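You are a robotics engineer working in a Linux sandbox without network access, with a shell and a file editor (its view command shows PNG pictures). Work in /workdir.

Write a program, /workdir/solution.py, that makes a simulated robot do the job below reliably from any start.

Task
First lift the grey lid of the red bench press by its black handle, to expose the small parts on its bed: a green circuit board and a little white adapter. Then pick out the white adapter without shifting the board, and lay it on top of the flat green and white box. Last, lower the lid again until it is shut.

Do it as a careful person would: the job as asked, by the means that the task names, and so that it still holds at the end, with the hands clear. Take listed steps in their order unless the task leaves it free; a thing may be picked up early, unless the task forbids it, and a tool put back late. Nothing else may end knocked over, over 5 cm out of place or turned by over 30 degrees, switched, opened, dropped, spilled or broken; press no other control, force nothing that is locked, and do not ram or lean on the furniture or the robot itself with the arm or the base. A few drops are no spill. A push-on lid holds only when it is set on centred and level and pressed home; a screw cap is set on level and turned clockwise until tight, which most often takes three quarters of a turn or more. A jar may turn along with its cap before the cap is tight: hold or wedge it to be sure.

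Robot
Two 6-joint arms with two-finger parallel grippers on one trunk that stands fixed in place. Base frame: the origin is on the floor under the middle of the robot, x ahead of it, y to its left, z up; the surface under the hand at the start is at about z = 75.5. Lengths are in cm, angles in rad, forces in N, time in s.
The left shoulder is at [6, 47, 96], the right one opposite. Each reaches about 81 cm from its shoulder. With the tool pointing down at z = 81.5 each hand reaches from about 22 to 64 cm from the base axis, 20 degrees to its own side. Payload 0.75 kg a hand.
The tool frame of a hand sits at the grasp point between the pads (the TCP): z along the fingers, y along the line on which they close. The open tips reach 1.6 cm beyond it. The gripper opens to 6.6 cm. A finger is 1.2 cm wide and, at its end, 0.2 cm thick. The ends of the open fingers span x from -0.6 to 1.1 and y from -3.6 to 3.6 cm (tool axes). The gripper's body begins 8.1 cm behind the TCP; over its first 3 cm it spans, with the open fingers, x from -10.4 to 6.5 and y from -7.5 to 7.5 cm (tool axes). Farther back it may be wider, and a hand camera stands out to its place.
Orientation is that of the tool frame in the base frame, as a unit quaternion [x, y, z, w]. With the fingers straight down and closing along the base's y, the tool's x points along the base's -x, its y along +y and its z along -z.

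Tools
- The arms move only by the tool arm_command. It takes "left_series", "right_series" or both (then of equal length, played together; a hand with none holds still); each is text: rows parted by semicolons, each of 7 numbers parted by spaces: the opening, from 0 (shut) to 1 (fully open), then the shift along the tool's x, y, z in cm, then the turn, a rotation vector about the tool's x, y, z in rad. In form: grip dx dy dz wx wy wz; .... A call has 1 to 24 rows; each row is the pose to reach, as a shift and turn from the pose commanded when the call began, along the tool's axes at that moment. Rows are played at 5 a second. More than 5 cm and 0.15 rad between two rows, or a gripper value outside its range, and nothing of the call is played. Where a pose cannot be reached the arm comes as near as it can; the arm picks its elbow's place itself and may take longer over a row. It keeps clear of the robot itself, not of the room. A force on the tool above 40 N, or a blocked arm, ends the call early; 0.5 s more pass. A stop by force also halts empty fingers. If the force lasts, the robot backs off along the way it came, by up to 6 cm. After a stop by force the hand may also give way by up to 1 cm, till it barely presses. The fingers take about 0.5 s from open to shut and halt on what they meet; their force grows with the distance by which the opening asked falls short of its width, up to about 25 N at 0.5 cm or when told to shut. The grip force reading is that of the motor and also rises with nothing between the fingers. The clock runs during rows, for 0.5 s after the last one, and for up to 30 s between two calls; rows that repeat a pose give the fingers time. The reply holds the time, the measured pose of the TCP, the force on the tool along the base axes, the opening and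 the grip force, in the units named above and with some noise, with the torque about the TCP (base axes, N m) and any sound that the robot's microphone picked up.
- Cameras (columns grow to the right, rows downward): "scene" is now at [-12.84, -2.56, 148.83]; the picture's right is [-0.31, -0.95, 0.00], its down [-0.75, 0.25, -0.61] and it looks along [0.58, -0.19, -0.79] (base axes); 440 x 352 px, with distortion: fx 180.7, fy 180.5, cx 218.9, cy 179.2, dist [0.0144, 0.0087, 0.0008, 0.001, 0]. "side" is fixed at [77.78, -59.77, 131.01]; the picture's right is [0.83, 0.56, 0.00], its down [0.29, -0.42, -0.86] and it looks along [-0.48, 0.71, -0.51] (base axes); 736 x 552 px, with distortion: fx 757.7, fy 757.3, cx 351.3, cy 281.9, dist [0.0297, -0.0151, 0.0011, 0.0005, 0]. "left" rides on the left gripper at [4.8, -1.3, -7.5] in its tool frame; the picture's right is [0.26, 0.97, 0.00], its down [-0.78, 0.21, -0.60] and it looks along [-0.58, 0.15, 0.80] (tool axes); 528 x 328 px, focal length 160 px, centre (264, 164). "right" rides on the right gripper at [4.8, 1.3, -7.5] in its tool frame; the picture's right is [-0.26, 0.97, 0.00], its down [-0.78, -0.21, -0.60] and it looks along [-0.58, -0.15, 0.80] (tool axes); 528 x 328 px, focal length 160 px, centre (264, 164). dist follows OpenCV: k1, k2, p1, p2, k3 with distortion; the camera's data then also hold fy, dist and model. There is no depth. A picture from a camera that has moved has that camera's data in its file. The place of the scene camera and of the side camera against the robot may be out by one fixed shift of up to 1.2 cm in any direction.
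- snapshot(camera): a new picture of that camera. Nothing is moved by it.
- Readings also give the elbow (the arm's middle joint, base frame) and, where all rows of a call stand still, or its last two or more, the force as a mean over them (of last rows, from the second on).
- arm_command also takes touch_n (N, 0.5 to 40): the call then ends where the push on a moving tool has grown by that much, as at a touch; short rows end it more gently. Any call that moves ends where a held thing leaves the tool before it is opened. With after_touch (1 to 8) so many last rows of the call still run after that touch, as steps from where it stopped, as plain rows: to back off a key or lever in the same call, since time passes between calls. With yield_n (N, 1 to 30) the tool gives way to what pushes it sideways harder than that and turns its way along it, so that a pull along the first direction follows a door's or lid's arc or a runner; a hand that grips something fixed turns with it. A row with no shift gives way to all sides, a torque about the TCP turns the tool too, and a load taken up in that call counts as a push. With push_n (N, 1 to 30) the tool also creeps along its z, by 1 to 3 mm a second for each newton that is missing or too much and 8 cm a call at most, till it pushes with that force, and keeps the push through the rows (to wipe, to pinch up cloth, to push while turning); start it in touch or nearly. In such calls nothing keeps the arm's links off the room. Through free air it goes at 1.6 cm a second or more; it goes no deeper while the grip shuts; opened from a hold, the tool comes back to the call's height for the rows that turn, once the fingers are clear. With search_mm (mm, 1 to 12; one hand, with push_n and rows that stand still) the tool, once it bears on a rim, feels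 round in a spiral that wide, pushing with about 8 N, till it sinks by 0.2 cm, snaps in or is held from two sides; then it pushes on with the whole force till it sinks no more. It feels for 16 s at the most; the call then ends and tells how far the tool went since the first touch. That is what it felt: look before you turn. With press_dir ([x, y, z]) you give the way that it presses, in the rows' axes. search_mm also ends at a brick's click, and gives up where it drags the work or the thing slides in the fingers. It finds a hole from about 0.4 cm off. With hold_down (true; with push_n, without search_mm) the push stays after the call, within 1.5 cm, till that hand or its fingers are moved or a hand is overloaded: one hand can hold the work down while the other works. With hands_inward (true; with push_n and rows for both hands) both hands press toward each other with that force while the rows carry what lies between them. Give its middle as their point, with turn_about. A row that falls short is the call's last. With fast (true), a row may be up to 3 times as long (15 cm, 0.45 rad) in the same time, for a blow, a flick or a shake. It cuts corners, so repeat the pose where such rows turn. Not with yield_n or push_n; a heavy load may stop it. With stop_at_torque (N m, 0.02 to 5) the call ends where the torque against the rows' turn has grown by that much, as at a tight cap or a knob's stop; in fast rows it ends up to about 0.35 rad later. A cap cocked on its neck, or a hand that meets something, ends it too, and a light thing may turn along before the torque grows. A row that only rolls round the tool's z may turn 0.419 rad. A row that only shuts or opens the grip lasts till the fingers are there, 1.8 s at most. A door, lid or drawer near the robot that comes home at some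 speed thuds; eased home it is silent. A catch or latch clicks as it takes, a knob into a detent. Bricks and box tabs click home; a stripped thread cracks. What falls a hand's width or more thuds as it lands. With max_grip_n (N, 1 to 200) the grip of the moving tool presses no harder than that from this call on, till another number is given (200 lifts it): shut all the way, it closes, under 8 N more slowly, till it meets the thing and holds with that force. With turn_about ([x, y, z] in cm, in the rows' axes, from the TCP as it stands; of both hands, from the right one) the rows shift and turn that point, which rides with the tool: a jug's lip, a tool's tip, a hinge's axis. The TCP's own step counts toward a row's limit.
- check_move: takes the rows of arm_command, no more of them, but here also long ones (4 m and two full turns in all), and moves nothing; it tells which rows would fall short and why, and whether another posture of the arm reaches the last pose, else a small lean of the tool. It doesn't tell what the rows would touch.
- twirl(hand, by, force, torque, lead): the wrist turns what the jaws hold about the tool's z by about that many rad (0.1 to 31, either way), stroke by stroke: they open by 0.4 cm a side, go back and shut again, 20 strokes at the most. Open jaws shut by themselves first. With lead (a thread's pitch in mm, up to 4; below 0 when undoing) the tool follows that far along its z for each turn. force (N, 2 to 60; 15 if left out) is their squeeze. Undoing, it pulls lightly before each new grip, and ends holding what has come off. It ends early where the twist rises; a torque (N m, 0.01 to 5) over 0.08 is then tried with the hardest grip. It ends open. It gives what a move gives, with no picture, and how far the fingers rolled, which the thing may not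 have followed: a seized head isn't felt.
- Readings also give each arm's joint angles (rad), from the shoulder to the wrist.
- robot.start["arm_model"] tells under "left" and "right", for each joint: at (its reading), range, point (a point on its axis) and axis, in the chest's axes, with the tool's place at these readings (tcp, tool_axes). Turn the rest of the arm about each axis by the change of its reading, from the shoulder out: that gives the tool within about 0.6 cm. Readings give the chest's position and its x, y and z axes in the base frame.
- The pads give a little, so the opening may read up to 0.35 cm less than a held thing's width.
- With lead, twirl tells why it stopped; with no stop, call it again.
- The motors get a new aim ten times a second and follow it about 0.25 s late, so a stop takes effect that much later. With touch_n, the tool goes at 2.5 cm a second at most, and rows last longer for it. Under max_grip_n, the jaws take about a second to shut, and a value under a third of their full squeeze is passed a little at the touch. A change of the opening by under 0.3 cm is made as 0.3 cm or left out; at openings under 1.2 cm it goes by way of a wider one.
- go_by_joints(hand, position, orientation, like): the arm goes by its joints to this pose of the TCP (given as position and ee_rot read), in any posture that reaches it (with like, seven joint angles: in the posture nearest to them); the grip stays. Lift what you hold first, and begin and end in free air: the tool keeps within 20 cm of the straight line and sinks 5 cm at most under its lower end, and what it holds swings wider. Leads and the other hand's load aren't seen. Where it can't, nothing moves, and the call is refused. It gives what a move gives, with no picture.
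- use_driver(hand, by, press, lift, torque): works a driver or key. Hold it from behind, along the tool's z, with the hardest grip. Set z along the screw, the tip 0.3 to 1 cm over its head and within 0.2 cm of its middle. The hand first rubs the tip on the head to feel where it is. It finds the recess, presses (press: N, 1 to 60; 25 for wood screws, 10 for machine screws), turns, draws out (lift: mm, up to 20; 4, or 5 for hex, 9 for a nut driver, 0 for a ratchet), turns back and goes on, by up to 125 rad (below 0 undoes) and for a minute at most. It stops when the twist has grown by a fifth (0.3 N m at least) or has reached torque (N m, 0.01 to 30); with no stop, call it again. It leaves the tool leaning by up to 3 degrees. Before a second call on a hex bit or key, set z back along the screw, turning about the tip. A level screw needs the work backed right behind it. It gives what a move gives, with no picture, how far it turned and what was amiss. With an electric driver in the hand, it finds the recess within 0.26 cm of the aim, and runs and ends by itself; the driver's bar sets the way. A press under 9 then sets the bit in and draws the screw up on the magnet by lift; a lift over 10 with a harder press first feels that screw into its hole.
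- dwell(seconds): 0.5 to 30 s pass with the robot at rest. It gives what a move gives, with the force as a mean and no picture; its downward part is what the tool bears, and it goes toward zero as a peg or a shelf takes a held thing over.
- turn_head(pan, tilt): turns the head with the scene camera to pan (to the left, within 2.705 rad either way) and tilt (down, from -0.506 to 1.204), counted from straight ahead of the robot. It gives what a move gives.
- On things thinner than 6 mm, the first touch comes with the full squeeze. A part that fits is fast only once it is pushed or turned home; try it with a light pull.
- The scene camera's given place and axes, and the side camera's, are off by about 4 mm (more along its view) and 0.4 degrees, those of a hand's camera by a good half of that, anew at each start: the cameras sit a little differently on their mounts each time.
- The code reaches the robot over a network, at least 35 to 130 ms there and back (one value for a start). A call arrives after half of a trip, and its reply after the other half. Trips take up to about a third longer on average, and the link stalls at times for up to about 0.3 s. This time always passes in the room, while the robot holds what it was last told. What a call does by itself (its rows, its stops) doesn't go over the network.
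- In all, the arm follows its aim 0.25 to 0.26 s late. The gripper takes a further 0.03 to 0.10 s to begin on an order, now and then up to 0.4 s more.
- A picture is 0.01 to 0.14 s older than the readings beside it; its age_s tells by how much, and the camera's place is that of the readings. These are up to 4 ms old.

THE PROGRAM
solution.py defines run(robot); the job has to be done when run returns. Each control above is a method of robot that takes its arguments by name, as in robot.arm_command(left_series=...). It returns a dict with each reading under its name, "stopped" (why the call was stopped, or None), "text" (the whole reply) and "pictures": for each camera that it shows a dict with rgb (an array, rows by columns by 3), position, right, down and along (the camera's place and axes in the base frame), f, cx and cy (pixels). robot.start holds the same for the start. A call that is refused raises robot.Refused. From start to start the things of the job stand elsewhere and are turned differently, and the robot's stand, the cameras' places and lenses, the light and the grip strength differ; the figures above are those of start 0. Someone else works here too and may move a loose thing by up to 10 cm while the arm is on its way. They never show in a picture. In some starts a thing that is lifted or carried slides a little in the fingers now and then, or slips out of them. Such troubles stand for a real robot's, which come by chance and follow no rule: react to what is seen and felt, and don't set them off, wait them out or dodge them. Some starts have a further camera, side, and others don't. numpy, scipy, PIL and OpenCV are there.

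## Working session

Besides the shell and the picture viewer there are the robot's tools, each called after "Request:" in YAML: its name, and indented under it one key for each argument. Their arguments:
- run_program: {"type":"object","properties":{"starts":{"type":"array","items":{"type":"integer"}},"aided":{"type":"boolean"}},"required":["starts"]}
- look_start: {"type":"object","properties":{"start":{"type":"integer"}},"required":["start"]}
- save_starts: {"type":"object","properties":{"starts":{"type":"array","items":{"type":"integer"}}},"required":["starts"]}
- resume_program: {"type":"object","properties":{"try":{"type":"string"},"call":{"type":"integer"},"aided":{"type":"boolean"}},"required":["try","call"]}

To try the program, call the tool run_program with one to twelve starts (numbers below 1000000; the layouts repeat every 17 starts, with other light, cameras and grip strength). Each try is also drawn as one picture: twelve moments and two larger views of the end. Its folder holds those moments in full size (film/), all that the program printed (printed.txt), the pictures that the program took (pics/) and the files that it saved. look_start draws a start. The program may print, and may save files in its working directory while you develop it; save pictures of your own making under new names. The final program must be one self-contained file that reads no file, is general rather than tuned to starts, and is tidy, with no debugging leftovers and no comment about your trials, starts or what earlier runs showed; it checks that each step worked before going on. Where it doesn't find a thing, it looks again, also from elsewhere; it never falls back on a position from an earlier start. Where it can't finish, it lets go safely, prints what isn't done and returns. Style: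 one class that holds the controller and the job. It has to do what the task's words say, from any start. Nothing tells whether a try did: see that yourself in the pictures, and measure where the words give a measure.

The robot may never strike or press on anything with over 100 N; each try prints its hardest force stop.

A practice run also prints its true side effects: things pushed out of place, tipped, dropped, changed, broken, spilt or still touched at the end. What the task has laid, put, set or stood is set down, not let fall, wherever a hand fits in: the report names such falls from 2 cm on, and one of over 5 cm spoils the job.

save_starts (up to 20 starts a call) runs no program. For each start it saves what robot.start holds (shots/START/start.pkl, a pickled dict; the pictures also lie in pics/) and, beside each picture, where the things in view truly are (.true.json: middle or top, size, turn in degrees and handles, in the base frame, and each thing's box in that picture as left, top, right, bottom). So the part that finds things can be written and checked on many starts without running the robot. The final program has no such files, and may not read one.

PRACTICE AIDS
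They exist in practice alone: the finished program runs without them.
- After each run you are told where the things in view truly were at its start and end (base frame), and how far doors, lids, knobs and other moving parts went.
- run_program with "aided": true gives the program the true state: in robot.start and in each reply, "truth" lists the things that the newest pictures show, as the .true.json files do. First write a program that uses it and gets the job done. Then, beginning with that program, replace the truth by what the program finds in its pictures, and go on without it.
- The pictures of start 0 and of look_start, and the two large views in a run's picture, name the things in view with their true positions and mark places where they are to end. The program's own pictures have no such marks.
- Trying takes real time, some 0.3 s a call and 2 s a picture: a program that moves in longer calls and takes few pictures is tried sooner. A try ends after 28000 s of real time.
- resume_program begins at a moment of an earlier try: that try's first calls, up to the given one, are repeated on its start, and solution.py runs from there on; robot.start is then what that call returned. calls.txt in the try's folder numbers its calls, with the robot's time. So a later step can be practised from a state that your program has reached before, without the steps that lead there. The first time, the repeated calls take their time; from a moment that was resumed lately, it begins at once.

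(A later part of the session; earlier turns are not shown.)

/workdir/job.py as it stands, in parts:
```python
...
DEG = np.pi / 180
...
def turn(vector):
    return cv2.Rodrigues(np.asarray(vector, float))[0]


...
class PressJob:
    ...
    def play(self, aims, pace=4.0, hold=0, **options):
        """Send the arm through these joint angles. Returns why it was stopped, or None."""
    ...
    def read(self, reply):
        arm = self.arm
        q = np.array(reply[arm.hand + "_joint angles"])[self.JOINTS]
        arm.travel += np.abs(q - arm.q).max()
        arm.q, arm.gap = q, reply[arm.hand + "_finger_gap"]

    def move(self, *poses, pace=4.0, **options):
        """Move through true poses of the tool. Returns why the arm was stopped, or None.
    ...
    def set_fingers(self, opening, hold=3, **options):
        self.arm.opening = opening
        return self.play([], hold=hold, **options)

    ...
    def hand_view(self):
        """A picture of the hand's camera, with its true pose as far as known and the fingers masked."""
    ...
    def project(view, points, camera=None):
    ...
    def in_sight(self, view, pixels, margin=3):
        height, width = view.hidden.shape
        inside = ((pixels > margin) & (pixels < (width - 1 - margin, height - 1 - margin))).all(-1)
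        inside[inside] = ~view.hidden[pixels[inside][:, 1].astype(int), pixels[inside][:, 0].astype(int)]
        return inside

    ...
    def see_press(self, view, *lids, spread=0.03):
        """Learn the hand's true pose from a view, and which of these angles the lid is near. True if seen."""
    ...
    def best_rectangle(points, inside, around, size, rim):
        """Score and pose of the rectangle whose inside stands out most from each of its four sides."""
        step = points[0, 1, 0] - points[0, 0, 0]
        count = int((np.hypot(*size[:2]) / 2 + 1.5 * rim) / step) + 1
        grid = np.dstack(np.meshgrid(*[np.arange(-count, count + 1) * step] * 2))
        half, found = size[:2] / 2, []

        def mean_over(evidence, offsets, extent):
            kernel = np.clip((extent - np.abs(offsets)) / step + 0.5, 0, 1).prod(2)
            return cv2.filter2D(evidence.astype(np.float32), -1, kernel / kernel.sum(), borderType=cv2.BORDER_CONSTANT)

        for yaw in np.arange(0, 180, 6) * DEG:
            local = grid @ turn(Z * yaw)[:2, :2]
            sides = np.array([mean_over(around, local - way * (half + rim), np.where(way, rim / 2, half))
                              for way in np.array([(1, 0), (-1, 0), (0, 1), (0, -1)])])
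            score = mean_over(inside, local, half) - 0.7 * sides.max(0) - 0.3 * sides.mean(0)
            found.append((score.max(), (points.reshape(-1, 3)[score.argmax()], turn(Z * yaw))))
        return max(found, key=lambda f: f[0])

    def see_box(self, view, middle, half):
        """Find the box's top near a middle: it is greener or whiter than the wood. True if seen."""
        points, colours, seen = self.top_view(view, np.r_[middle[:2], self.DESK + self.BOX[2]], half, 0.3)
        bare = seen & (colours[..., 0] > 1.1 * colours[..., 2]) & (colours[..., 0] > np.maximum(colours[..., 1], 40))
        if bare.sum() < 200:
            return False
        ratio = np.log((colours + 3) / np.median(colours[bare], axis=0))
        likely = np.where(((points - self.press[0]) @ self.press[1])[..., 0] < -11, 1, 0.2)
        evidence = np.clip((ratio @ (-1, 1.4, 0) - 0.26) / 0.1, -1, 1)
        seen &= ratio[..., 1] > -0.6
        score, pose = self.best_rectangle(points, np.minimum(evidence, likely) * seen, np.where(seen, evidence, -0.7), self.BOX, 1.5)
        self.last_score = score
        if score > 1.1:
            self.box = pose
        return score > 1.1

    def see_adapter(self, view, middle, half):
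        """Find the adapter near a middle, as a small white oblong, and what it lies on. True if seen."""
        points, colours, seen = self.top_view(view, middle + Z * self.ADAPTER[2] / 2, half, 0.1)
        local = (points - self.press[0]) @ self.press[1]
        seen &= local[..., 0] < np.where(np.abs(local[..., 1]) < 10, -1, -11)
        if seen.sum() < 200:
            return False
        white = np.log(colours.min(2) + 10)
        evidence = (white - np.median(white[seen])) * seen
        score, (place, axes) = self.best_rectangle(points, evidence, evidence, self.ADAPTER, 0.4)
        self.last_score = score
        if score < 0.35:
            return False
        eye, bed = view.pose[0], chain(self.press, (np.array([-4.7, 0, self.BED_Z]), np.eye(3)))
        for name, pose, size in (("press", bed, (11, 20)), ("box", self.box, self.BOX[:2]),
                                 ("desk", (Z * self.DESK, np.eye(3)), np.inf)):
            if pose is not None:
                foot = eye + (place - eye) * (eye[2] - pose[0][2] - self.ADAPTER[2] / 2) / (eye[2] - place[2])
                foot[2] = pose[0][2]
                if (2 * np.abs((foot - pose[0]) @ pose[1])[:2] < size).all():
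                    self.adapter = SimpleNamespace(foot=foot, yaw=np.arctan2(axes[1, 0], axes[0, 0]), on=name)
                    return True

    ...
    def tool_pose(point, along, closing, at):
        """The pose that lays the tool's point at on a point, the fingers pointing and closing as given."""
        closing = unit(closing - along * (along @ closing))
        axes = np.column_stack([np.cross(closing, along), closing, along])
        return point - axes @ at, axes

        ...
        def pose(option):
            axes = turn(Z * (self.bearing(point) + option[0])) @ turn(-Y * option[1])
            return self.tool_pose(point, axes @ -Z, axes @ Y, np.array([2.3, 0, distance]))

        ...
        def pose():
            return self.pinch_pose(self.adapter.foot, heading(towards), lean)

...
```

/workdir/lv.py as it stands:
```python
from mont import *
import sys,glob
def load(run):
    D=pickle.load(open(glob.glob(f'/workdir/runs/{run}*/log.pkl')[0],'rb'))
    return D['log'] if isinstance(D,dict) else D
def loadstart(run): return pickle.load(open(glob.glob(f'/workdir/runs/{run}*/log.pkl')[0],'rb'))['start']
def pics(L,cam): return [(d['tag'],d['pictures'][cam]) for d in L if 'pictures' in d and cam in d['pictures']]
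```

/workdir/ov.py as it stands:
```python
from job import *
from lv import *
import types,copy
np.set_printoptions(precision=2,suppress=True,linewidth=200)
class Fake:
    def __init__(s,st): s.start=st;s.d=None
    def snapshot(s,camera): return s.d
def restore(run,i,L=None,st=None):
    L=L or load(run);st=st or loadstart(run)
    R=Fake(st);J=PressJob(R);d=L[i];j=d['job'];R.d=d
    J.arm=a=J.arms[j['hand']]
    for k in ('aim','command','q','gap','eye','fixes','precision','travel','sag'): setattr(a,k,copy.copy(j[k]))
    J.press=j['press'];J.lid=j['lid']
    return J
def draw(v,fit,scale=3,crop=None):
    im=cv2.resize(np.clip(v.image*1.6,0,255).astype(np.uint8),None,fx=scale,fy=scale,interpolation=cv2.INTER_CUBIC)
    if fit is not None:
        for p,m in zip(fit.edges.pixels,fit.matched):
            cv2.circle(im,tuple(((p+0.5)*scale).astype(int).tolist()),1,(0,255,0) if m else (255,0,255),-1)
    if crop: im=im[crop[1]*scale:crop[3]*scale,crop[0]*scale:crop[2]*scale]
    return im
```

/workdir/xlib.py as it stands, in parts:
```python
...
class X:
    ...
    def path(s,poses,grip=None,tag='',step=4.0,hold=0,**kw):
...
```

```bash
cd /workdir; wc -l job.py; grep -v "travel " runs/012_start21/trace.txt | cut -c1-130 | head -70; echo; sed -n '/pick_adapter/,$p' runs/012_start9/trace.txt | cut -c1-170
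```

```text
1059 job.py
  2   8.3                calibrate_eye  True  el 1.07 F 24
  4   9.3 survey         see_press      True q 0.84 lid -0.9 true -0.7 el 1.38 F 23
  4   9.3 lift_handle    choose          28.0 el 1.38 F 23
  6  14.2 lift_handle    see_press      True q 0.93 lid -1.1 true -0.7 el 1.72 F 20
  7  15.8 lift_handle    settle          0.15 tip [ 55.5  -16.52  84.36] gap 2.99 el 1.59 F 16
  8  15.8 lift_handle    see_press      True q 0.91 lid -0.7 true -0.7 el 1.59 F 16
  8  15.8 lift_handle    settle          0.07 tip [ 55.55 -16.44  84.36] gap 2.99 el 1.59 F 16
  9  17.5 lift_handle    settle          0.11 tip [ 56.63 -15.21  82.25] gap 2.99 el 1.52 F 19
 10  20.1 lift_handle    set_fingers      tip [ 56.6  -14.96  82.13] gap 0.99 el 1.51 F 6
 13  23.5 lift_handle    see_press      True q 0.8 lid 56.3 true 56.8 hand 55.6 d 0.53 el 1.10 F 31
 14  25.3 lift_handle    set_fingers      tip [ 63.32 -15.05  87.67] gap 1.45 el 1.10 F 24
 18  28.5 lift_handle    settle          0.58 tip [ 63.31 -15.96  87.73] gap 1.41 el 1.12 F 5
 19  29.9 lift_handle    set_fingers      tip [ 63.22 -15.91  87.58] gap 0.79 el 1.12 F 7
 21  32.0 lift_handle    see_press      False q 0.35 lid 56.3 true -0.7 hand 80.4 d -0.78 el 0.87 F 31
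 23  34.2 lift_handle    see_press      False q None lid 56.3 true -0.7 hand 94.7 d -1.12 el 0.69 F 37
 32  47.2 survey         see_press      True q 0.85 lid -0.8 true -0.7 el 1.39 F 24
 32  47.2 lift_handle    choose          28.0 el 1.39 F 24
 34  53.0 lift_handle    see_press      True q 0.92 lid -1.0 true -0.7 el 1.70 F 19
 39  57.7 lift_handle    settle          0.12 tip [ 55.72 -16.37  84.36] gap 2.99 el 1.57 F 19
 40  57.7 lift_handle    see_press      True q 0.89 lid -0.8 true -0.7 el 1.57 F 19
 41  59.0 lift_handle    settle          0.09 tip [ 55.67 -16.4   84.37] gap 2.99 el 1.57 F 17
 45  62.5 lift_handle    settle          0.12 tip [ 56.78 -15.14  82.32] gap 2.99 el 1.51 F 19
 46  65.2 lift_handle    set_fingers      tip [ 56.63 -14.93  82.06] gap 0.99 el 1.50 F 18
 48  67.8 lift_handle    see_press      True q 0.81 lid 55.1 true 55.8 hand 54.5 d 0.71 el 1.09 F 30
 49  69.4 lift_handle    set_fingers      tip [ 63.24 -15.11  87.51] gap 1.47 el 1.09 F 23
 53  72.6 lift_handle    settle          0.59 tip [ 63.73 -16.21  88.7 ] gap 1.47 el 1.10 F 13
 54  73.9 lift_handle    set_fingers      tip [ 64.15 -16.01  90.49] gap 0.84 el 1.09 F 9
 56  76.1 lift_handle    see_press      False q 0.41 lid 55.1 true -0.7 hand 90.6 d -3.38 el 0.85 F 32
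 58  77.3 lift_handle    see_press      False q 0.31 lid 55.1 true -0.7 hand 92.3 d -3.21 el 0.83 F 33
 65  88.1 survey         see_press      True q 0.83 lid -0.7 true -0.7 el 1.38 F 20
 65  88.1 lift_handle    choose          28.0 el 1.38 F 20
 67  93.8 lift_handle    see_press      True q 0.93 lid -1.0 true -0.7 el 1.71 F 20
 69  96.2 lift_handle    settle          0.08 tip [ 55.71 -16.45  84.34] gap 3.04 el 1.59 F 18
 70  96.2 lift_handle    see_press      True q 0.9 lid -0.8 true -0.7 el 1.59 F 18
 74  99.7 lift_handle    settle          0.14 tip [ 55.6  -16.34  84.22] gap 3.04 el 1.58 F 14
 77 102.4 lift_handle    settle          0.14 tip [ 56.71 -15.28  82.17] gap 3.04 el 1.51 F 11
 78 105.0 lift_handle    set_fingers      tip [ 56.52 -15.05  82.11] gap 0.99 el 1.50 F 18
 80 107.6 lift_handle    see_press      True q 0.8 lid 54.7 true 55.3 hand 54.0 d 0.90 el 1.09 F 33
 81 109.4 lift_handle    set_fingers      tip [ 63.22 -15.18  87.45] gap 1.45 el 1.09 F 30
 85 112.4 lift_handle    settle          0.38 tip [ 63.51 -16.29  88.29] gap 1.45 el 1.10 F 23
 86 113.8 lift_handle    set_fingers      tip [ 63.97 -16.44  89.97] gap 0.86 el 1.10 F 20
 88 115.9 lift_handle    see_press      False q 0.41 lid 54.7 true -0.7 hand 90.1 d -3.12 el 0.84 F 31
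 90 117.1 lift_handle    see_press      False q 0.31 lid 54.7 true -0.7 hand 92.3 d -3.09 el 0.81 F 33
 97 127.8 survey         see_press      True q 0.84 lid -0.8 true -0.7 el 1.39 F 23
 97 127.8 lift_handle    choose          28.0 el 1.39 F 23
 99 133.6 lift_handle    see_press      True q 0.93 lid -1.1 true -0.7 el 1.71 F 21
101 135.9 lift_handle    settle          0.12 tip [ 55.7  -16.36  84.27] gap 2.97 el 1.59 F 17
102 135.9 lift_handle    see_press      True q 0.9 lid -0.8 true -0.7 el 1.59 F 17
106 139.7 lift_handle    settle          0.20 tip [ 55.45 -16.34  84.18] gap 2.97 el 1.58 F 7
109 142.3 lift_handle    settle          0.13 tip [ 56.75 -15.35  82.23] gap 2.97 el 1.51 F 7
110 144.7 lift_handle    set_fingers      tip [ 56.61 -15.36  82.03] gap 0.99 el 1.52 F 8
112 147.3 lift_handle    see_press      True q 0.82 lid 55.7 true 56.3 hand 54.9 d 0.89 el 1.09 F 31
113 148.9 lift_handle    set_fingers      tip [ 63.4  -15.23  87.53] gap 1.47 el 1.08 F 30
117 151.9 lift_handle    settle          0.58 tip [ 63.78 -16.35  88.26] gap 1.47 el 1.10 F 22
118 153.8 lift_handle    set_fingers      tip [ 63.77 -16.3   88.41] gap 0.97 el 1.10 F 20
120 154.8 lift_handle    see_press      False q 0.38 lid 55.7 true -0.7 hand 73.9 d -3.67 el 1.08 F 11
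122 158.7 lift_handle    see_press      False q None lid 55.7 true -0.7 hand 99.9 d -1.00 el 0.58 F 37
133 172.7 survey         see_press      True q 0.87 lid -0.8 true -0.7 el 1.38 F 23
134 176.0 let_go         set_fingers      tip [ 52.49 -14.15  93.24] gap 2.99 el 1.39 F 2

 35  48.0 pick_adapter   choose          [-6. 45.] el 1.31 F 13
 36  50.3 pick_adapter   travel           tip [42.54  1.72 83.72] gap 2.60 el 1.12 F 22
 37  50.3 pick_adapter   see_press      True q 0.78 lid 110.1 true 110.0 el 1.12 F 22
 37  50.3 pick_adapter   see_adapter    True s 0.87 (array([48.5 ,  1.  , 77.44]), 162, 'press') true [48.1, 0.5, 77.8] 90.0 el 1.12 F 22
 38  51.9 pick_adapter   travel           tip [47.22  1.48 79.52] gap 2.60 el 0.66 F 31
 38  51.9 pick_adapter   settle          0.11 tip [47.22  1.48 79.52] gap 2.60 el 0.66 F 31
 39  51.9 pick_adapter   see_press      True q 0.78 lid 109.8 true 110.0 el 0.65 F 31
 39  51.9 pick_adapter   see_adapter    True s 0.82 (array([48.6 ,  0.8 , 77.44]), 162, 'press') true [48.1, 0.5, 77.8] 90.0 el 0.65 F 31
 42  54.9 pick_adapter   settle          0.06 tip [47.34  1.15 79.42] gap 2.60 el 0.64 F 33
 47  59.0 pick_adapter   settle          0.23 tip [48.35  0.97 78.49] gap 2.60 el 0.59 F 6
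 50  61.5 pick_adapter   settle          0.16 tip [48.85  0.61 77.98] gap 2.60 el 0.59 F 30
 51  63.6 pick_adapter   set_fingers      tip [48.97  0.69 78.25] gap 0.00 el 0.57 F 6
 52  65.0 let_go         set_fingers      tip [48.96  0.65 78.2 ] gap 2.60 el 0.57 F 4
 53  66.6 let_go         travel           tip [46.27  1.23 80.91] gap 2.60 el 0.61 F 8
 54  67.3 let_go         travel           tip [43.63  2.6  84.52] gap 2.60 el 0.58 F 7
 55  68.7 survey         travel           tip [41.15 -2.86 94.22] gap 2.60 el 1.31 F 21
 56  68.7 survey         see_press      True q 0.81 lid 110.1 true 110.0 el 1.31 F 21
 56  68.7 find_adapter   see_adapter    True s 0.99 (array([47.9 ,  1.1 , 77.44]), 0, 'press') true [48.1, 0.5, 77.8] 90.0 el 1.31 F 21
 56  68.7 pick_adapter   choose          [ 0. 30.] el 1.31 F 21
 57  71.4 pick_adapter   travel           tip [44.04  1.14 84.93] gap 2.60 el 1.03 F 24
 58  71.4 pick_adapter   see_press      True q 0.7 lid 110.4 true 110.0 el 1.02 F 24
 58  71.4 pick_adapter   see_adapter    True s 1.00 (array([48.  ,  1.  , 77.44]), 6, 'press') true [48.1, 0.5, 77.8] 90.0 el 1.02 F 24
 59  73.0 pick_adapter   travel           tip [47.06  0.85 79.87] gap 2.60 el 1.03 F 6
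 63  76.0 pick_adapter   settle          0.18 tip [46.97  0.96 79.77] gap 2.60 el 1.02 F 9
 64  76.0 pick_adapter   see_press      True q 0.73 lid 109.6 true 110.0 el 1.01 F 9
 64  76.0 pick_adapter   see_adapter    True s 0.96 (array([48.  ,  1.  , 77.44]), 0, 'press') true [48.1, 0.5, 77.8] 90.0 el 1.01 F 9
 65  77.4 pick_adapter   settle          0.05 tip [47.05  1.04 79.71] gap 2.60 el 1.01 F 26
 66  78.4 pick_adapter   settle          0.13 tip [47.92  0.98 78.41] gap 2.60 el 0.90 F 28
 69  80.8 pick_adapter   settle          0.09 tip [48.21  0.95 77.86] gap 2.60 el 0.87 F 28
 70  82.8 pick_adapter   set_fingers      tip [48.24  1.03 78.  ] gap 0.00 el 0.86 F 11
 71  84.2 let_go         set_fingers      tip [48.24  1.03 78.  ] gap 2.60 el 0.86 F 10
 72  85.8 let_go         travel           tip [46.3   1.14 81.68] gap 2.60 el 0.93 F 30
 73  86.7 let_go         travel           tip [44.22  1.24 85.13] gap 2.60 el 0.96 F 29
 74  87.9 survey         travel           tip [41.24 -2.94 93.27] gap 2.60 el 1.31 F 22
 75  87.9 survey         see_press      True q 0.8 lid 109.7 true 110.0 el 1.31 F 22
 75  87.9 find_adapter   see_adapter    True s 0.95 (array([47.9 ,  1.  , 77.44]), 0, 'press') true [48.1, 0.4, 77.8] 90.0 el 1.31 F 22
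 75  87.9 pick_adapter   choose          [ 0. 30.] el 1.31 F 22
 76  90.5 pick_adapter   travel           tip [44.12  1.   84.75] gap 2.60 el 1.03 F 23
 77  90.5 pick_adapter   see_press      True q 0.74 lid 109.9 true 110.0 el 1.03 F 23
 77  90.5 pick_adapter   see_adapter    True s 0.96 (array([48.  ,  0.9 , 77.44]), 0, 'press') true [48.1, 0.4, 77.8] 90.0 el 1.03 F 23
 78  92.1 pick_adapter   travel           tip [47.16  0.88 79.77] gap 2.60 el 0.94 F 24
 78  92.1 pick_adapter   settle          0.11 tip [47.16  0.88 79.77] gap 2.60 el 0.94 F 24
 79  92.1 pick_adapter   see_press      True q 0.68 lid 109.3 true 110.0 el 0.94 F 24
 79  92.1 pick_adapter   see_adapter    True s 0.95 (array([48.  ,  0.9 , 77.44]), 0, 'press') true [48.1, 0.4, 77.8] 90.0 el 0.94 F 24
 79  92.1 pick_adapter   settle          0.07 tip [47.09  0.94 79.73] gap 2.60 el 0.94 F 24
 80  93.7 pick_adapter   settle          0.14 tip [47.99  0.84 78.38] gap 2.60 el 0.91 F 26
 82  95.4 pick_adapter   settle          0.09 tip [48.28  0.86 77.78] gap 2.60 el 0.89 F 26
 83  97.5 pick_adapter   set_fingers      tip [48.36  1.08 77.82] gap 0.94 el 0.89 F 5
 84  98.7 pick_adapter   travel           tip [48.35  1.11 79.71] gap 0.94 el 0.88 F 10
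 84  98.7 pick_adapter   settle          0.04 tip [48.35  1.11 79.71] gap 0.94 el 0.88 F 10
 85  98.7 find_box       see_box        True s 1.65 [24.8 10.2 77.3] true [25.0, 9.7, 76.4] el 0.88 F 10
 85  98.7 carry_to_box   choose          [72. 15.] el 0.88 F 10
 86 102.0 carry_to_box   travel           tip [42.69  3.49 79.96] gap 0.00 el 0.99 F 11
 87 103.4 let_go         set_fingers      tip [42.73  3.51 80.11] gap 2.39 el 0.98 F 1
 88 104.9 let_go         travel           tip [40.85  3.52 84.32] gap 2.39 el 1.04 F 26
 89 105.9 let_go         travel           tip [38.85  3.38 87.78] gap 2.39 el 1.07 F 26
 89 105.9 find_adapter   choose          [ 0. 20.] el 1.07 F 26
 90 107.9 find_adapter   travel           tip [43.78  1.   86.02] gap 2.39 el 1.12 F 27
 91 107.9 find_adapter   see_adapter    True s 0.51 (array([47.05, -6.85, 77.44]), 6, 'press') true [37.3, 2.8, 75.8] -106.0 el 1.12 F 27
 91 107.9 pick_adapter   choose          [ 6. 20.] el 1.12 F 27
 92 110.2 pick_adapter   travel           tip [44.44 -7.11 85.09] gap 2.69 el 1.37 F 23
 93 110.2 pick_adapter   see_press      True q 0.72 lid 109.1 true 110.0 el 1.37 F 23
 93 110.2 pick_adapter   see_adapter    True s 0.38 (array([47.55, -8.75, 77.44]), 144, 'press') true [37.3, 2.8, 75.8] -106.0 el 1.37 F 23
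 94 112.5 pick_adapter   travel           tip [47.06 -8.13 80.26] gap 2.69 el 1.05 F 24
 95 113.3 pick_adapter   settle          0.15 tip [47.22 -8.46 79.84] gap 2.69 el 1.04 F 21
 96 113.3 pick_adapter   see_press      True q 0.68 lid 108.8 true 110.0 el 1.04 F 21
 96 113.3 pick_adapter   see_adapter    False s 0.34 (array([47.55, -8.75, 77.44]), 144, 'press') true [37.3, 2.8, 75.8] -106.0 el 1.04 F 21
 97 114.9 pick_adapter   travel           tip [45.24 -7.22 85.51] gap 2.69 el 0.98 F 8
 98 116.9 survey         travel           tip [41.1  -3.02 92.88] gap 2.69 el 1.33 F 23
 99 116.9 survey         see_press      True q 0.82 lid 109.3 true 110.0 el 1.33 F 23
 99 116.9 find_adapter   see_adapter    False s 0.32 (array([47.55, -8.75, 77.44]), 144, 'press') true [37.3, 2.8, 75.8] -106.0 el 1.33 F 23
 99 116.9 find_adapter   choose          [ 0. 20.] el 1.33 F 23
100 120.6 find_adapter   travel           tip [34.9  -4.94 87.91] gap 2.69 el 1.67 F 18
101 120.6 find_adapter   see_adapter    True s 0.67 (array([36.87,  3.41, 75.5 ]), 162, 'desk') true [37.3, 2.8, 75.8] -106.0 el 1.67 F 18
101 120.6 pick_adapter   choose          [162. -20.] el 1.67 F 18
102 125.1 pick_adapter   travel           tip [34.16  4.43 83.84] gap 2.69 el 0.85 F 29
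103 125.1 pick_adapter   see_adapter    True s 0.69 (array([36.77,  3.31, 75.5 ]), 168, 'desk') true [37.3, 2.8, 75.8] -106.0 el 0.85 F 29
104 126.4 pick_adapter   travel           tip [36.02  3.69 78.51] gap 2.69 el 0.98 F 7
105 127.2 pick_adapter   settle          0.07 tip [35.85  3.54 77.88] gap 2.69 el 0.98 F 6
106 127.2 pick_adapter   see_adapter    True s 0.64 (array([36.77,  3.31, 75.5 ]), 168, 'desk') true [37.3, 2.8, 75.8] -106.0 el 0.98 F 6
106 127.2 pick_adapter   settle          0.07 tip [35.9   3.54 77.79] gap 2.69 el 0.98 F 6
107 128.3 pick_adapter   settle          0.05 tip [36.33  3.36 76.3 ] gap 2.69 el 0.96 F 24
114 133.7 pick_adapter   lower_to_touch True [ 0.55  0.24  0.01 -0.08 -0.3  -0.58 -0.74 -0.74] el 0.96 F 16
115 136.2 pick_adapter   set_fingers      tip [36.83  3.75 74.94] gap 0.97 el 0.96 F 13
116 138.0 pick_adapter   travel           tip [36.57  3.47 77.64] gap 0.97 el 0.94 F 8
118 139.6 pick_adapter   settle          0.38 tip [37.05  3.87 79.04] gap 0.97 el 0.94 F 6
119 139.6 find_box       see_box        True s 1.60 [24.8 10.2 77.3] true [25.0, 9.7, 76.4] el 0.94 F 6
119 139.6 carry_to_box   choose          [95.  0.] el 0.94 F 6
120 143.2 carry_to_box   travel           tip [31.29  7.22 79.69] gap 0.97 el 0.71 F 32
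120 143.2 carry_to_box   settle          0.47 tip [31.29  7.22 79.69] gap 0.97 el 0.71 F 32
121 146.0 carry_to_box   travel           tip [24.82 10.45 79.52] gap 0.97 el 0.43 F 36
121 146.0 carry_to_box   settle          0.15 tip [24.82 10.45 79.52] gap 0.97 el 0.43 F 36
122 146.0 carry_to_box   see_box        True s 1.12 [24.5 10.2 77.3] true [25.0, 9.7, 76.4] el 0.43 F 36
128 150.8                lower_to_touch True [2.2  2.1  1.77 1.93 1.03 0.79 0.85] el 0.48 F 9
129 152.2 let_go         set_fingers      tip [24.46 10.44 77.57] gap 2.37 el 0.49 F 13
130 153.7 let_go         travel           tip [24.6  10.78 82.91] gap 2.37 el 0.36 F 12
131 155.0 let_go         set_fingers      tip [24.66 10.74 82.76] gap 2.97 el 0.35 F 23
```

```bash
cd /workdir; cat > a.py <<'E'
from ov import *
import sys
def show(r,a,b):
    L=load(r);st=loadstart(r);prev=None;pc=None
    for i in range(a,b):
        d=L[i]
        if 'right_wrist_force' not in d: continue
        J=restore(r,i,L,st)
        q=np.array(d['right_joint angles'])[J.JOINTS];c=d['job']['command']
        if prev is not None: print(i,d['t'],len(d['kw']['right_series'].split(';')),'dc',((c-pc)*1000).round().astype(int),'dq',((q-prev)*1000).round().astype(int),'c-q',((c-q)*1000).round().astype(int),'sag %.3f'%d['job']['sag'],np.array(d['right_wrist_force']).round(),d['right_finger_gap'],d['right_position'][2],d['truth'].get('press lid',{}).get('now'),d.get('heard') or '')
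        prev=q;pc=c
if __name__=='__main__':
    show('012_start21',44,56);print();show('012_start9',44,53);print();show('012_start8',86,97)
E
python a.py; cp a.py jd.py
```

```text
45 62.5 1 dc [ -2   0 -19   1   3   1] dq [  0   2 -11 -11   5   5] c-q [-3 17 -3  9 -3 -3] sag 0.021 [-17.  -8.   4.] 2.99 83.43 -0.7 
46 65.2 3 dc [0 0 0 0 0 0] dq [ 5  5 -2 -7  0 21] c-q [ -8  12  -1  16  -3 -24] sag 0.021 [-16.  -5.   2.] 0.99 83.16 -1.0 
47 67.8 10 dc [ -63  118 -431 -205  296  206] dq [ -59  112 -413 -181  295  185] c-q [-12  18 -20  -7  -2  -3] sag 0.021 [-28. -11.   0.] 1.01 88.62 55.7 
49 69.4 3 dc [0 0 0 0 0 0] dq [-2  2 -4  0  2 -2] c-q [-10  16 -16  -7  -4  -1] sag 0.021 [-21.  -8.   1.] 1.47 88.63 54.8 
50 70.2 1 dc [-12 -52  27  -6   8 -14] dq [ -3  -4  13  -5   2 -12] c-q [-18 -32  -2  -9   2  -3] sag 0.021 [23. 16. -7.] 1.47 88.22 53.0 
51 71.0 1 dc [ -9 -19   3   0   2   2] dq [-9 -8  7 -4  8  0] c-q [-18 -43  -6  -4  -4  -1] sag 0.021 [27. 15. -7.] 1.47 88.48 54.0 
52 71.8 1 dc [  0 -11 -19  12 -14  12] dq [ -5  -7   0   4 -12  10] c-q [-13 -47 -25   3  -7   2] sag 0.021 [ -3.   2. -14.] 1.5 88.98 57.9 
53 72.6 1 dc [ 10  -4  -2  -1  -1 -13] dq [ 1 -7 -7 -4 -3  2] c-q [ -4 -44 -20   7  -4 -13] sag 0.021 [ -4.  -1. -12.] 1.47 89.75 61.4 
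54 73.9 3 dc [0 0 0 0 0 0] dq [  0 -19 -11   5  -4 -14] c-q [ -4 -25  -9   2   0   1] sag 0.021 [-4. -1. -8.] 0.84 91.56 -0.7 thud
55 76.1 8 dc [ -26  175 -242  -38  131   43] dq [ -26  127 -229  -31  121   37] c-q [ -3  22 -22  -5  10   7] sag 0.021 [-30. -11.  -2.] 0.84 91.03 -0.7 

45 57.4 1 dc [  8   0  16   2  17 -13] dq [ 5  4 14  2 12 -9] c-q [ 4 -6 20 -3 -4  6] sag 0.038 [ 6. 11.  5.] 2.6 78.44 110.0 
46 58.2 1 dc [  0   0 -33  -1   3   1] dq [  2  -2 -26   2   4  -4] c-q [ 1 -4 13 -5 -5 11] sag 0.038 [-15. -28.   5.] 2.6 79.41 110.0 
47 59.0 1 dc [-8  2 19 10 -1  1] dq [-2  2 -2  3  3 -1] c-q [-4 -4 33  2 -9 12] sag 0.038 [2. 4. 5.] 2.6 79.29 110.0 
48 59.9 2 dc [ -7  14 -27   0 -14  -5] dq [ -9  12 -10   7  -9  -2] c-q [ -2  -3  17  -6 -15   9] sag 0.038 [-16. -26.   6.] 2.6 78.76 110.0 
49 60.7 1 dc [  0   1  17 -12  -2  -1] dq [  0   3  10 -12  -7  -2] c-q [-3 -5 24 -6 -9 10] sag 0.038 [ 6. 13.  4.] 2.6 78.45 110.0 
50 61.5 1 dc [  1   0 -22   1  16   2] dq [ 0 -2 -7  0 11  4] c-q [-1 -3  9 -5 -4  8] sag 0.038 [-15. -26.   4.] 2.6 78.73 110.0 
51 63.6 3 dc [0 0 0 0 0 0] dq [  0   6 -19  -2   9  -6] c-q [ -1  -9  28  -3 -13  14] sag 0.038 [1. 4. 4.] 0.0 79.03 110.0 
52 65.0 3 dc [0 0 0 0 0 0] dq [ 0  0  2 -1  0  0] c-q [ -1  -9  26  -2 -13  14] sag 0.038 [-1. -2.  3.] 2.6 79.01 110.0 

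87 103.2 3 dc [0 0 0 0 0 0] dq [0 0 0 0 2 0] c-q [-1 -1 13 -8 -5  4] sag 0.028 [-10.  -8.  -0.] 2.38 87.86 110.0 
88 105.4 8 dc [ 102 -253  484 -263 -253  354] dq [ 101 -224  478 -257 -239  349] c-q [  0 -30  19 -14 -19   9] sag 0.028 [13. 11. -3.] 2.38 87.13 61.5 
90 107.5 5 dc [  73   15  224 -444 -124  505] dq [  73  -19  234 -438 -135  501] c-q [  0   3   9 -20  -8  13] sag 0.028 [-1. -0.  3.] 2.38 83.85 29.0 
92 109.9 6 dc [  28   42   63 -274    3  303] dq [  28   47   63 -267  -10  297] c-q [  0  -1  10 -27   5  19] sag 0.028 [ 1. -0. -0.] 2.38 81.44 10.1 
93 114.8 21 dc [  18   64   26 -222   27  247] dq [  18   54   26 -225   28  243] c-q [  0   9  10 -24   4  23] sag 0.028 [-0. -1.  6.] 2.38 79.69 -3.0 thud
94 115.9 3 dc [0 0 0 0 0 0] dq [  0   0   2 -16   3  15] c-q [ 0  9  8 -8  1  8] sag 0.028 [ 1. -1.  5.] 3.19 79.78 -3.1 
95 117.5 5 dc [  57 -140   98   64   39  -24] dq [  55 -101   96   51   40   -8] c-q [  2 -30  10   5   0  -8] sag 0.028 [ 10.  10. -10.] 3.19 82.22 -3.1 
96 118.2 1 dc [  61 -103   79   69   46  -26] dq [  58 -105   80   61   40  -27] c-q [  5 -28   9  13   6  -8] sag 0.035 [ 8.  9. -9.] 3.19 84.89 -3.1 
```

```bash
cd /workdir; cp solution.py sol_trace.py; cat > solution.py <<'E'
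import sys
sys.path.insert(0,'/workdir')
from job import *
def run(robot):
    J=PressJob(robot);arm=J.arm
    J.JOINT_PLAY=np.zeros(6);arm.sag=0
    ax=turn(Z*0.5)@turn(-Y*0.4)
    J.move(J.tool_pose(np.array([55,-15,103.]),ax@-Z,ax@Y,J.TIP));J.move(J.tool_pose(np.array([55,-15,98.]),ax@-Z,ax@Y,J.TIP))
    def step(j,d):
        e=np.zeros(6);e[j]=d/1000;out=[]
        J.play([arm.aim+e],pace=1.0);out.append((arm.command-arm.q)[j])
        for k in range(3):
            J.play([],hold=1);out.append((arm.command-arm.q)[j])
        J.read(robot.dwell(seconds=3));out.append((arm.command-arm.q)[j])
        J.set_fingers(1 if arm.opening>2 else 3);out.append((arm.command-arm.q)[j])
        print(j,d,(np.array(out)*1000).round().astype(int))
    for j,ds in ((1,(20,-20,-20,-20,-20,-60,20,20,20,60)),(2,(-30,-10,10,10,30,-10,-10)),(4,(20,-10,-10))):
        for d in ds: step(j,d)
E
```

```text
(no output)
```

Request:
run_program:
  starts: [21]
  aided: true

```text
start 21: the program ran to its end; ended at 166 s after 122 calls; force stops 0; side effects: none; picture: runs/013_start21/film.png
truly, at the start (base frame, cm): press lid middle [58.9, -13.5, 79.2], turned to -0.7 degrees (shut 0.0, open 110.0); battery box middle [37.3, 0.0, 76.4], turned 156.0 degrees; steel screw dish middle [57.7, 10.0, 76.8], turned 90.0 degrees; blue glue brush middle [55.5, 23.1, 76.3], turned 92.0 degrees; glue tin middle [57.5, 1.5, 76.9], turned -90.0 degrees; steel tweezers middle [57.3, 36.0, 76.3], turned 86.0 degrees; tweezer arm middle [57.6, 34.9, 76.3], turned to -0.0 degrees (shut 0.0, open 4.0); bonding press middle [58.3, -13.5, 77.7], turned -90.0 degrees; green circuit board middle [58.4, -17.5, 77.6], turned 90.0 degrees
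truly, at the end (base frame, cm): press lid middle [58.9, -13.5, 79.2], turned to -0.7 degrees (shut 0.0, open 110.0); battery box middle [37.3, 0.0, 76.4], turned 156.0 degrees; green circuit board middle [58.4, -17.5, 77.6], turned 90.0 degrees; bonding press middle [58.3, -13.5, 77.7], turned -90.0 degrees; wireless charging pad middle [58.0, -30.0, 77.0], turned -90.0 degrees; glue tin middle [57.5, 1.5, 76.9], turned -90.0 degrees; spray head middle [80.1, 4.5, 88.4], turned 128.0 degrees; spray trigger middle [81.5, 2.8, 95.2], turned to -0.0 degrees (shut 0.0, open 22.0); steel screw dish middle [57.7, 10.0, 76.8], turned 90.0 degrees; tape roll middle [71.2, 4.5, 77.0], turned 90.0 degrees; glass cleaner bottle middle [79.0, 6.0, 85.6], turned 128.0 degrees; blue glue brush middle [55.5, 23.1, 76.3], turned 92.0 degrees; small black battery middle [71.7, 10.0, 76.2], turned 82.0 degrees; battery tester middle [57.0, -45.0, 78.2], turned -90.0 degrees; screen warming plate middle [75.0, -41.0, 79.8], turned -90.0 degrees; flat brown carton middle [85.9, -9.9, 75.7], turned 90.0 degrees
truly, parts that move: press lid turns from 0 (shut) to 110 (open) degrees: -0.7 at the start, -0.7 to -0.7 on the way, -0.7 at the end; tweezer arm turns from 0 (shut) to 4 (open) degrees: -0 at the start, -0 to -0 on the way, -0 at the end; spray trigger turns from 0 (shut) to 22 (open) degrees: -0 at the start, -0 to -0 on the way, -0 at the end
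1 20 [12 10 10 10  8  8]
1 -20 [-12 -12 -12 -12 -12 -12]
1 -20 [-32 -32 -30 -30 -28 -28]
1 -20 [-38 -36 -36 -36 -34 -33]
1 -20 [-33 -33 -33 -33 -30 -30]
1 -60 [-34 -32 -32 -32 -31 -29]
1 20 [-9 -9 -9 -9 -9 -9]
1 20 [9 9 9 8 8 8]
1 20 [9 5 5 5 3 3]
1 60 [4 2 2 2 0 0]
2 -30 [0 2 4 4 7 7]
2 -10 [1 1 2 2 6 8]
2 10 [16 16 16 14 12 12]
2 10 [21 21 19 19 17 17]
2 30 [18 16 16 14 12 12]
2 -10 [8 8 8 8 9 8]
2 -10 [ 5  6  8  8 12 12]
4 20 [  1  -2  -2  -2  -4 -11]
4 -10 [-19 -14 -14 -14 -12  -9]
4 -10 [-14 -12 -12 -12 -10  -3]
```

```bash
cd /workdir; cp sol_trace.py solution.py
python - <<'E'
s=open('job.py').read()
a=s.index("        for yaw in np.arange(0, 180, 6) * DEG:");b=s.index("    def see_box(")
s=s[:a]+'''        yaws = np.arange(0, 180, 6) * DEG
        for yaw in yaws:
            local = grid @ turn(Z * yaw)[:2, :2]
            sides = np.array([mean_over(around, local - way * (half + rim), np.where(way, rim / 2, half))
                              for way in np.array([(1, 0), (-1, 0), (0, 1), (0, -1)])])
            found.append(mean_over(inside, local, half) - 0.7 * sides.max(0) - 0.3 * sides.mean(0))
        scores = np.reshape(found, (len(yaws), -1))
        best = scores.max(0).argmax()
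        weights = (scores[:, best] - 0.7 * scores.max()).clip(0)
        return scores.max(), (points.reshape(-1, 3)[best], turn(Z * np.angle(weights @ np.exp(2j * yaws)) / 2))

'''+s[b:]
a=s.index("        local = (points - self.press[0]) @ self.press[1]\n        seen &=");b=s.index("        self.last_score = score\n        if score < 0.35")
s=s[:a]+'''        local = (points - self.press[0]) @ self.press[1]
        over_press = (local[..., 0] > -11) & (np.abs(local[..., 1]) < 10)
        green = seen & over_press & (colours[..., 1] > 1.2 * colours[..., 0] + 5)
        green = cv2.morphologyEx(green.astype(np.uint8), cv2.MORPH_OPEN, np.ones((3, 3)))
        board = cv2.morphologyEx(green, cv2.MORPH_CLOSE, np.ones((35, 35))) > 0
        seen &= (local[..., 0] < np.where(over_press, -1, -11)) & ~board
        if seen.sum() < 200:
            return False
        white = np.log(colours.min(2) + 10)
        white -= np.median(white[seen])
        score, (place, axes) = self.best_rectangle(points, white * seen, np.where(seen, white, 0.2), self.ADAPTER, 0.4)
'''+s[b:]
open('job.py','w').write(s)
E
cat > ta.py <<'E'
from ov import *
import sys
for r in sys.argv[1:]:
    L=load(r);st=loadstart(r);T={}
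    for i,d in enumerate(L):
        T.update(d['truth'])
        if 'right' not in d.get('pictures',{}) or d['tag'] not in('open','survey','pick_adapter','find_adapter') or T.get('press lid',{}).get('now',0)<80 or 'white usb adapter' not in T: continue
        J=restore(r,i,L,st);v=J.hand_view();J.lid=J.OPEN
        t=T['white usb adapter'];p=np.array(t['centre'])+J.press[0]-T['press lid']['pivot']-Z*.3
        if p[0]>J.press[0][0]-11: J.see_press(v,J.OPEN,J.UPRIGHT)
        px=J.project(v,p);vis=J.in_sight(v,px[None])[0]
        J.last_score=0;ok=J.see_adapter(v,p,4);sc=J.last_score;a=J.adapter
        if a and vis:
            m=np.zeros(v.hidden.shape,np.uint8);c=np.array([(x,y,z) for x in(-1.9,1.9) for y in(-.9,.9) for z in(0,.7)])@turn(Z*a.yaw).T+a.foot
            cv2.fillConvexPoly(m,cv2.convexHull(J.project(v,c).astype(np.int32)),1);v.image=cv2.inpaint(v.image.astype(np.uint8),m,3,cv2.INPAINT_TELEA).astype(np.float32)
        o=[];eye=v.pose[0]+v.pose[1]@(0,-4,12)
        for z in(75.5,77.4):
            J.adapter=None;J.last_score=0;J.see_adapter(v,np.r_[eye[:2],z],11);o.append('%.2f %s'%(J.last_score,J.adapter.foot-J.press[0] if J.adapter else ''))
        print(r,i,d['tag'][:6],'vis' if vis else '---','%.2f'%sc,a and (a.foot-p)[:2],a and 'yaw err %d'%((a.yaw/DEG-t['yaw'])%180-90),'other',o)
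E
python ta.py 011_start7 012_start9 012_start6 012_start8
```

```text
011_start7 31 survey vis 0.89 [0.15 0.11] yaw err 0 other ['0.38 [-10.32  -6.33  -3.7 ]', '0.30 ']
011_start7 33 survey vis 0.87 [0.25 0.01] yaw err 3 other ['0.38 [-10.31  -6.35  -3.7 ]', '0.29 ']
011_start7 35 pick_a vis 0.96 [0.24 0.1 ] yaw err -2 other ['0.32 ', '0.34 ']
011_start7 41 pick_a vis 0.97 [ 0.26 -0.01] yaw err 0 other ['0.46 [-6.64 -3.95 -1.76]', '0.72 [-6.48 -4.87 -1.76]']
011_start7 70 find_a vis 0.79 [0.73 0.71] yaw err -2 other ['0.53 [-18.37 -12.91  -3.7 ]', '0.54 [-18.49 -12.85  -3.7 ]']
011_start7 72 survey --- 0.00 None None other ['0.39 [-10.32  -6.25  -3.7 ]', '0.30 ']
012_start9 33 survey vis 0.95 [0.14 0.11] yaw err 0 other ['0.32 ', '0.30 ']
012_start9 35 survey vis 0.94 [0.14 0.11] yaw err 0 other ['0.29 ', '0.32 ']
012_start9 37 pick_a vis 0.86 [ 0.8  -0.02] yaw err -1 other ['0.12 ', '0.23 ']
012_start9 39 pick_a vis 0.82 [ 0.51 -0.15] yaw err -12 other ['0.14 ', '0.33 ']
012_start9 56 survey vis 0.96 [0.24 0.01] yaw err 3 other ['0.30 ', '0.31 ']
012_start9 58 pick_a vis 0.96 [ 0.26 -0.01] yaw err 0 other ['0.11 ', '0.46 [-5.9  -5.17 -1.76]']
012_start9 64 pick_a vis 0.97 [ 0.37 -0.  ] yaw err 0 other ['0.12 ', '0.14 ']
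012_start9 75 survey vis 0.98 [0.24 0.11] yaw err 0 other ['0.32 ', '0.30 ']
012_start9 77 pick_a vis 0.96 [ 0.36 -0.01] yaw err 1 other ['0.12 ', '0.43 [-5.91 -5.28 -1.76]']
012_start9 79 pick_a vis 0.95 [ 0.37 -0.01] yaw err -3 other ['0.12 ', '0.11 ']
012_start9 91 find_a --- 0.07 None None other ['0.41 [-6.39 -4.86 -1.76]', '0.36 [-6.13 -5.18 -1.76]']
012_start9 93 pick_a --- 0.00 None None other ['0.53 [-6.6  -6.2  -1.76]', '0.45 [-6.65 -6.37 -1.76]']
012_start9 96 pick_a --- 0.00 None None other ['0.22 ', '0.32 ']
012_start9 99 survey --- 0.00 None None other ['0.33 ', '0.31 ']
012_start9 101 find_a vis 0.69 [0.  0.1] yaw err -2 other ['0.65 [-27.88   9.34  -3.7 ]', '0.44 [-25.93  10.27  -3.7 ]']
012_start9 103 pick_a vis 0.69 [-0.1  0. ] yaw err 1 other ['0.54 [-27.67  14.39  -3.7 ]', '0.62 [-27.73  14.52  -3.7 ]']
012_start9 106 pick_a vis 0.64 [-0.1  0. ] yaw err 0 other ['0.71 [-26.56   9.38  -3.7 ]', '0.38 [-27.11   9.39  -3.7 ]']
012_start6 35 survey vis 0.96 [0.15 0.11] yaw err 0 other ['0.29 ', '0.57 [-6.17 -5.41 -1.76]']
012_start6 37 survey vis 0.93 [0.25 0.01] yaw err 2 other ['0.56 [-6.23 -5.34 -1.76]', '0.33 ']
012_start6 39 pick_a vis 1.00 [ 0.14 -0.01] yaw err 0 other ['0.48 [-6.28 -4.36 -1.76]', '0.30 ']
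012_start6 41 pick_a vis 1.02 [ 0.15 -0.01] yaw err 0 other ['0.31 ', '0.49 [-5.92 -5.38 -1.76]']
012_start6 72 find_a vis 0.81 [0.72 1.19] yaw err 1 other ['0.39 [-27.83  -2.91  -3.7 ]', '0.34 ']
012_start6 74 survey --- 0.00 None None other ['0.68 [-6.42 -5.4  -1.76]', '0.67 [-6.25 -5.34 -1.76]']
012_start8 32 survey vis 0.93 [0.15 0.11] yaw err 0 other ['0.63 [-6.31 -5.4  -1.76]', '0.68 [-6.41 -5.32 -1.76]']
012_start8 34 survey vis 0.92 [0.15 0.11] yaw err 0 other ['0.48 [-6.22 -5.35 -1.76]', '0.45 [-6.01 -5.36 -1.76]']
012_start8 36 pick_a vis 0.98 [0.15 0.  ] yaw err 0 other ['0.47 [-5.82 -4.85 -1.76]', '0.35 [-5.79 -5.17 -1.76]']
012_start8 38 pick_a vis 1.01 [ 0.26 -0.01] yaw err -1 other ['0.11 ', '0.17 ']
012_start8 70 find_a vis 0.58 [1.8  0.33] yaw err -52 other ['0.45 [-15.72 -14.39  -3.7 ]', '0.46 [-18.47 -14.16  -3.7 ]']
012_start8 72 survey --- 0.15 None None other ['0.65 [-6.27 -5.42 -1.76]', '0.65 [-6.27 -5.34 -1.76]']
```

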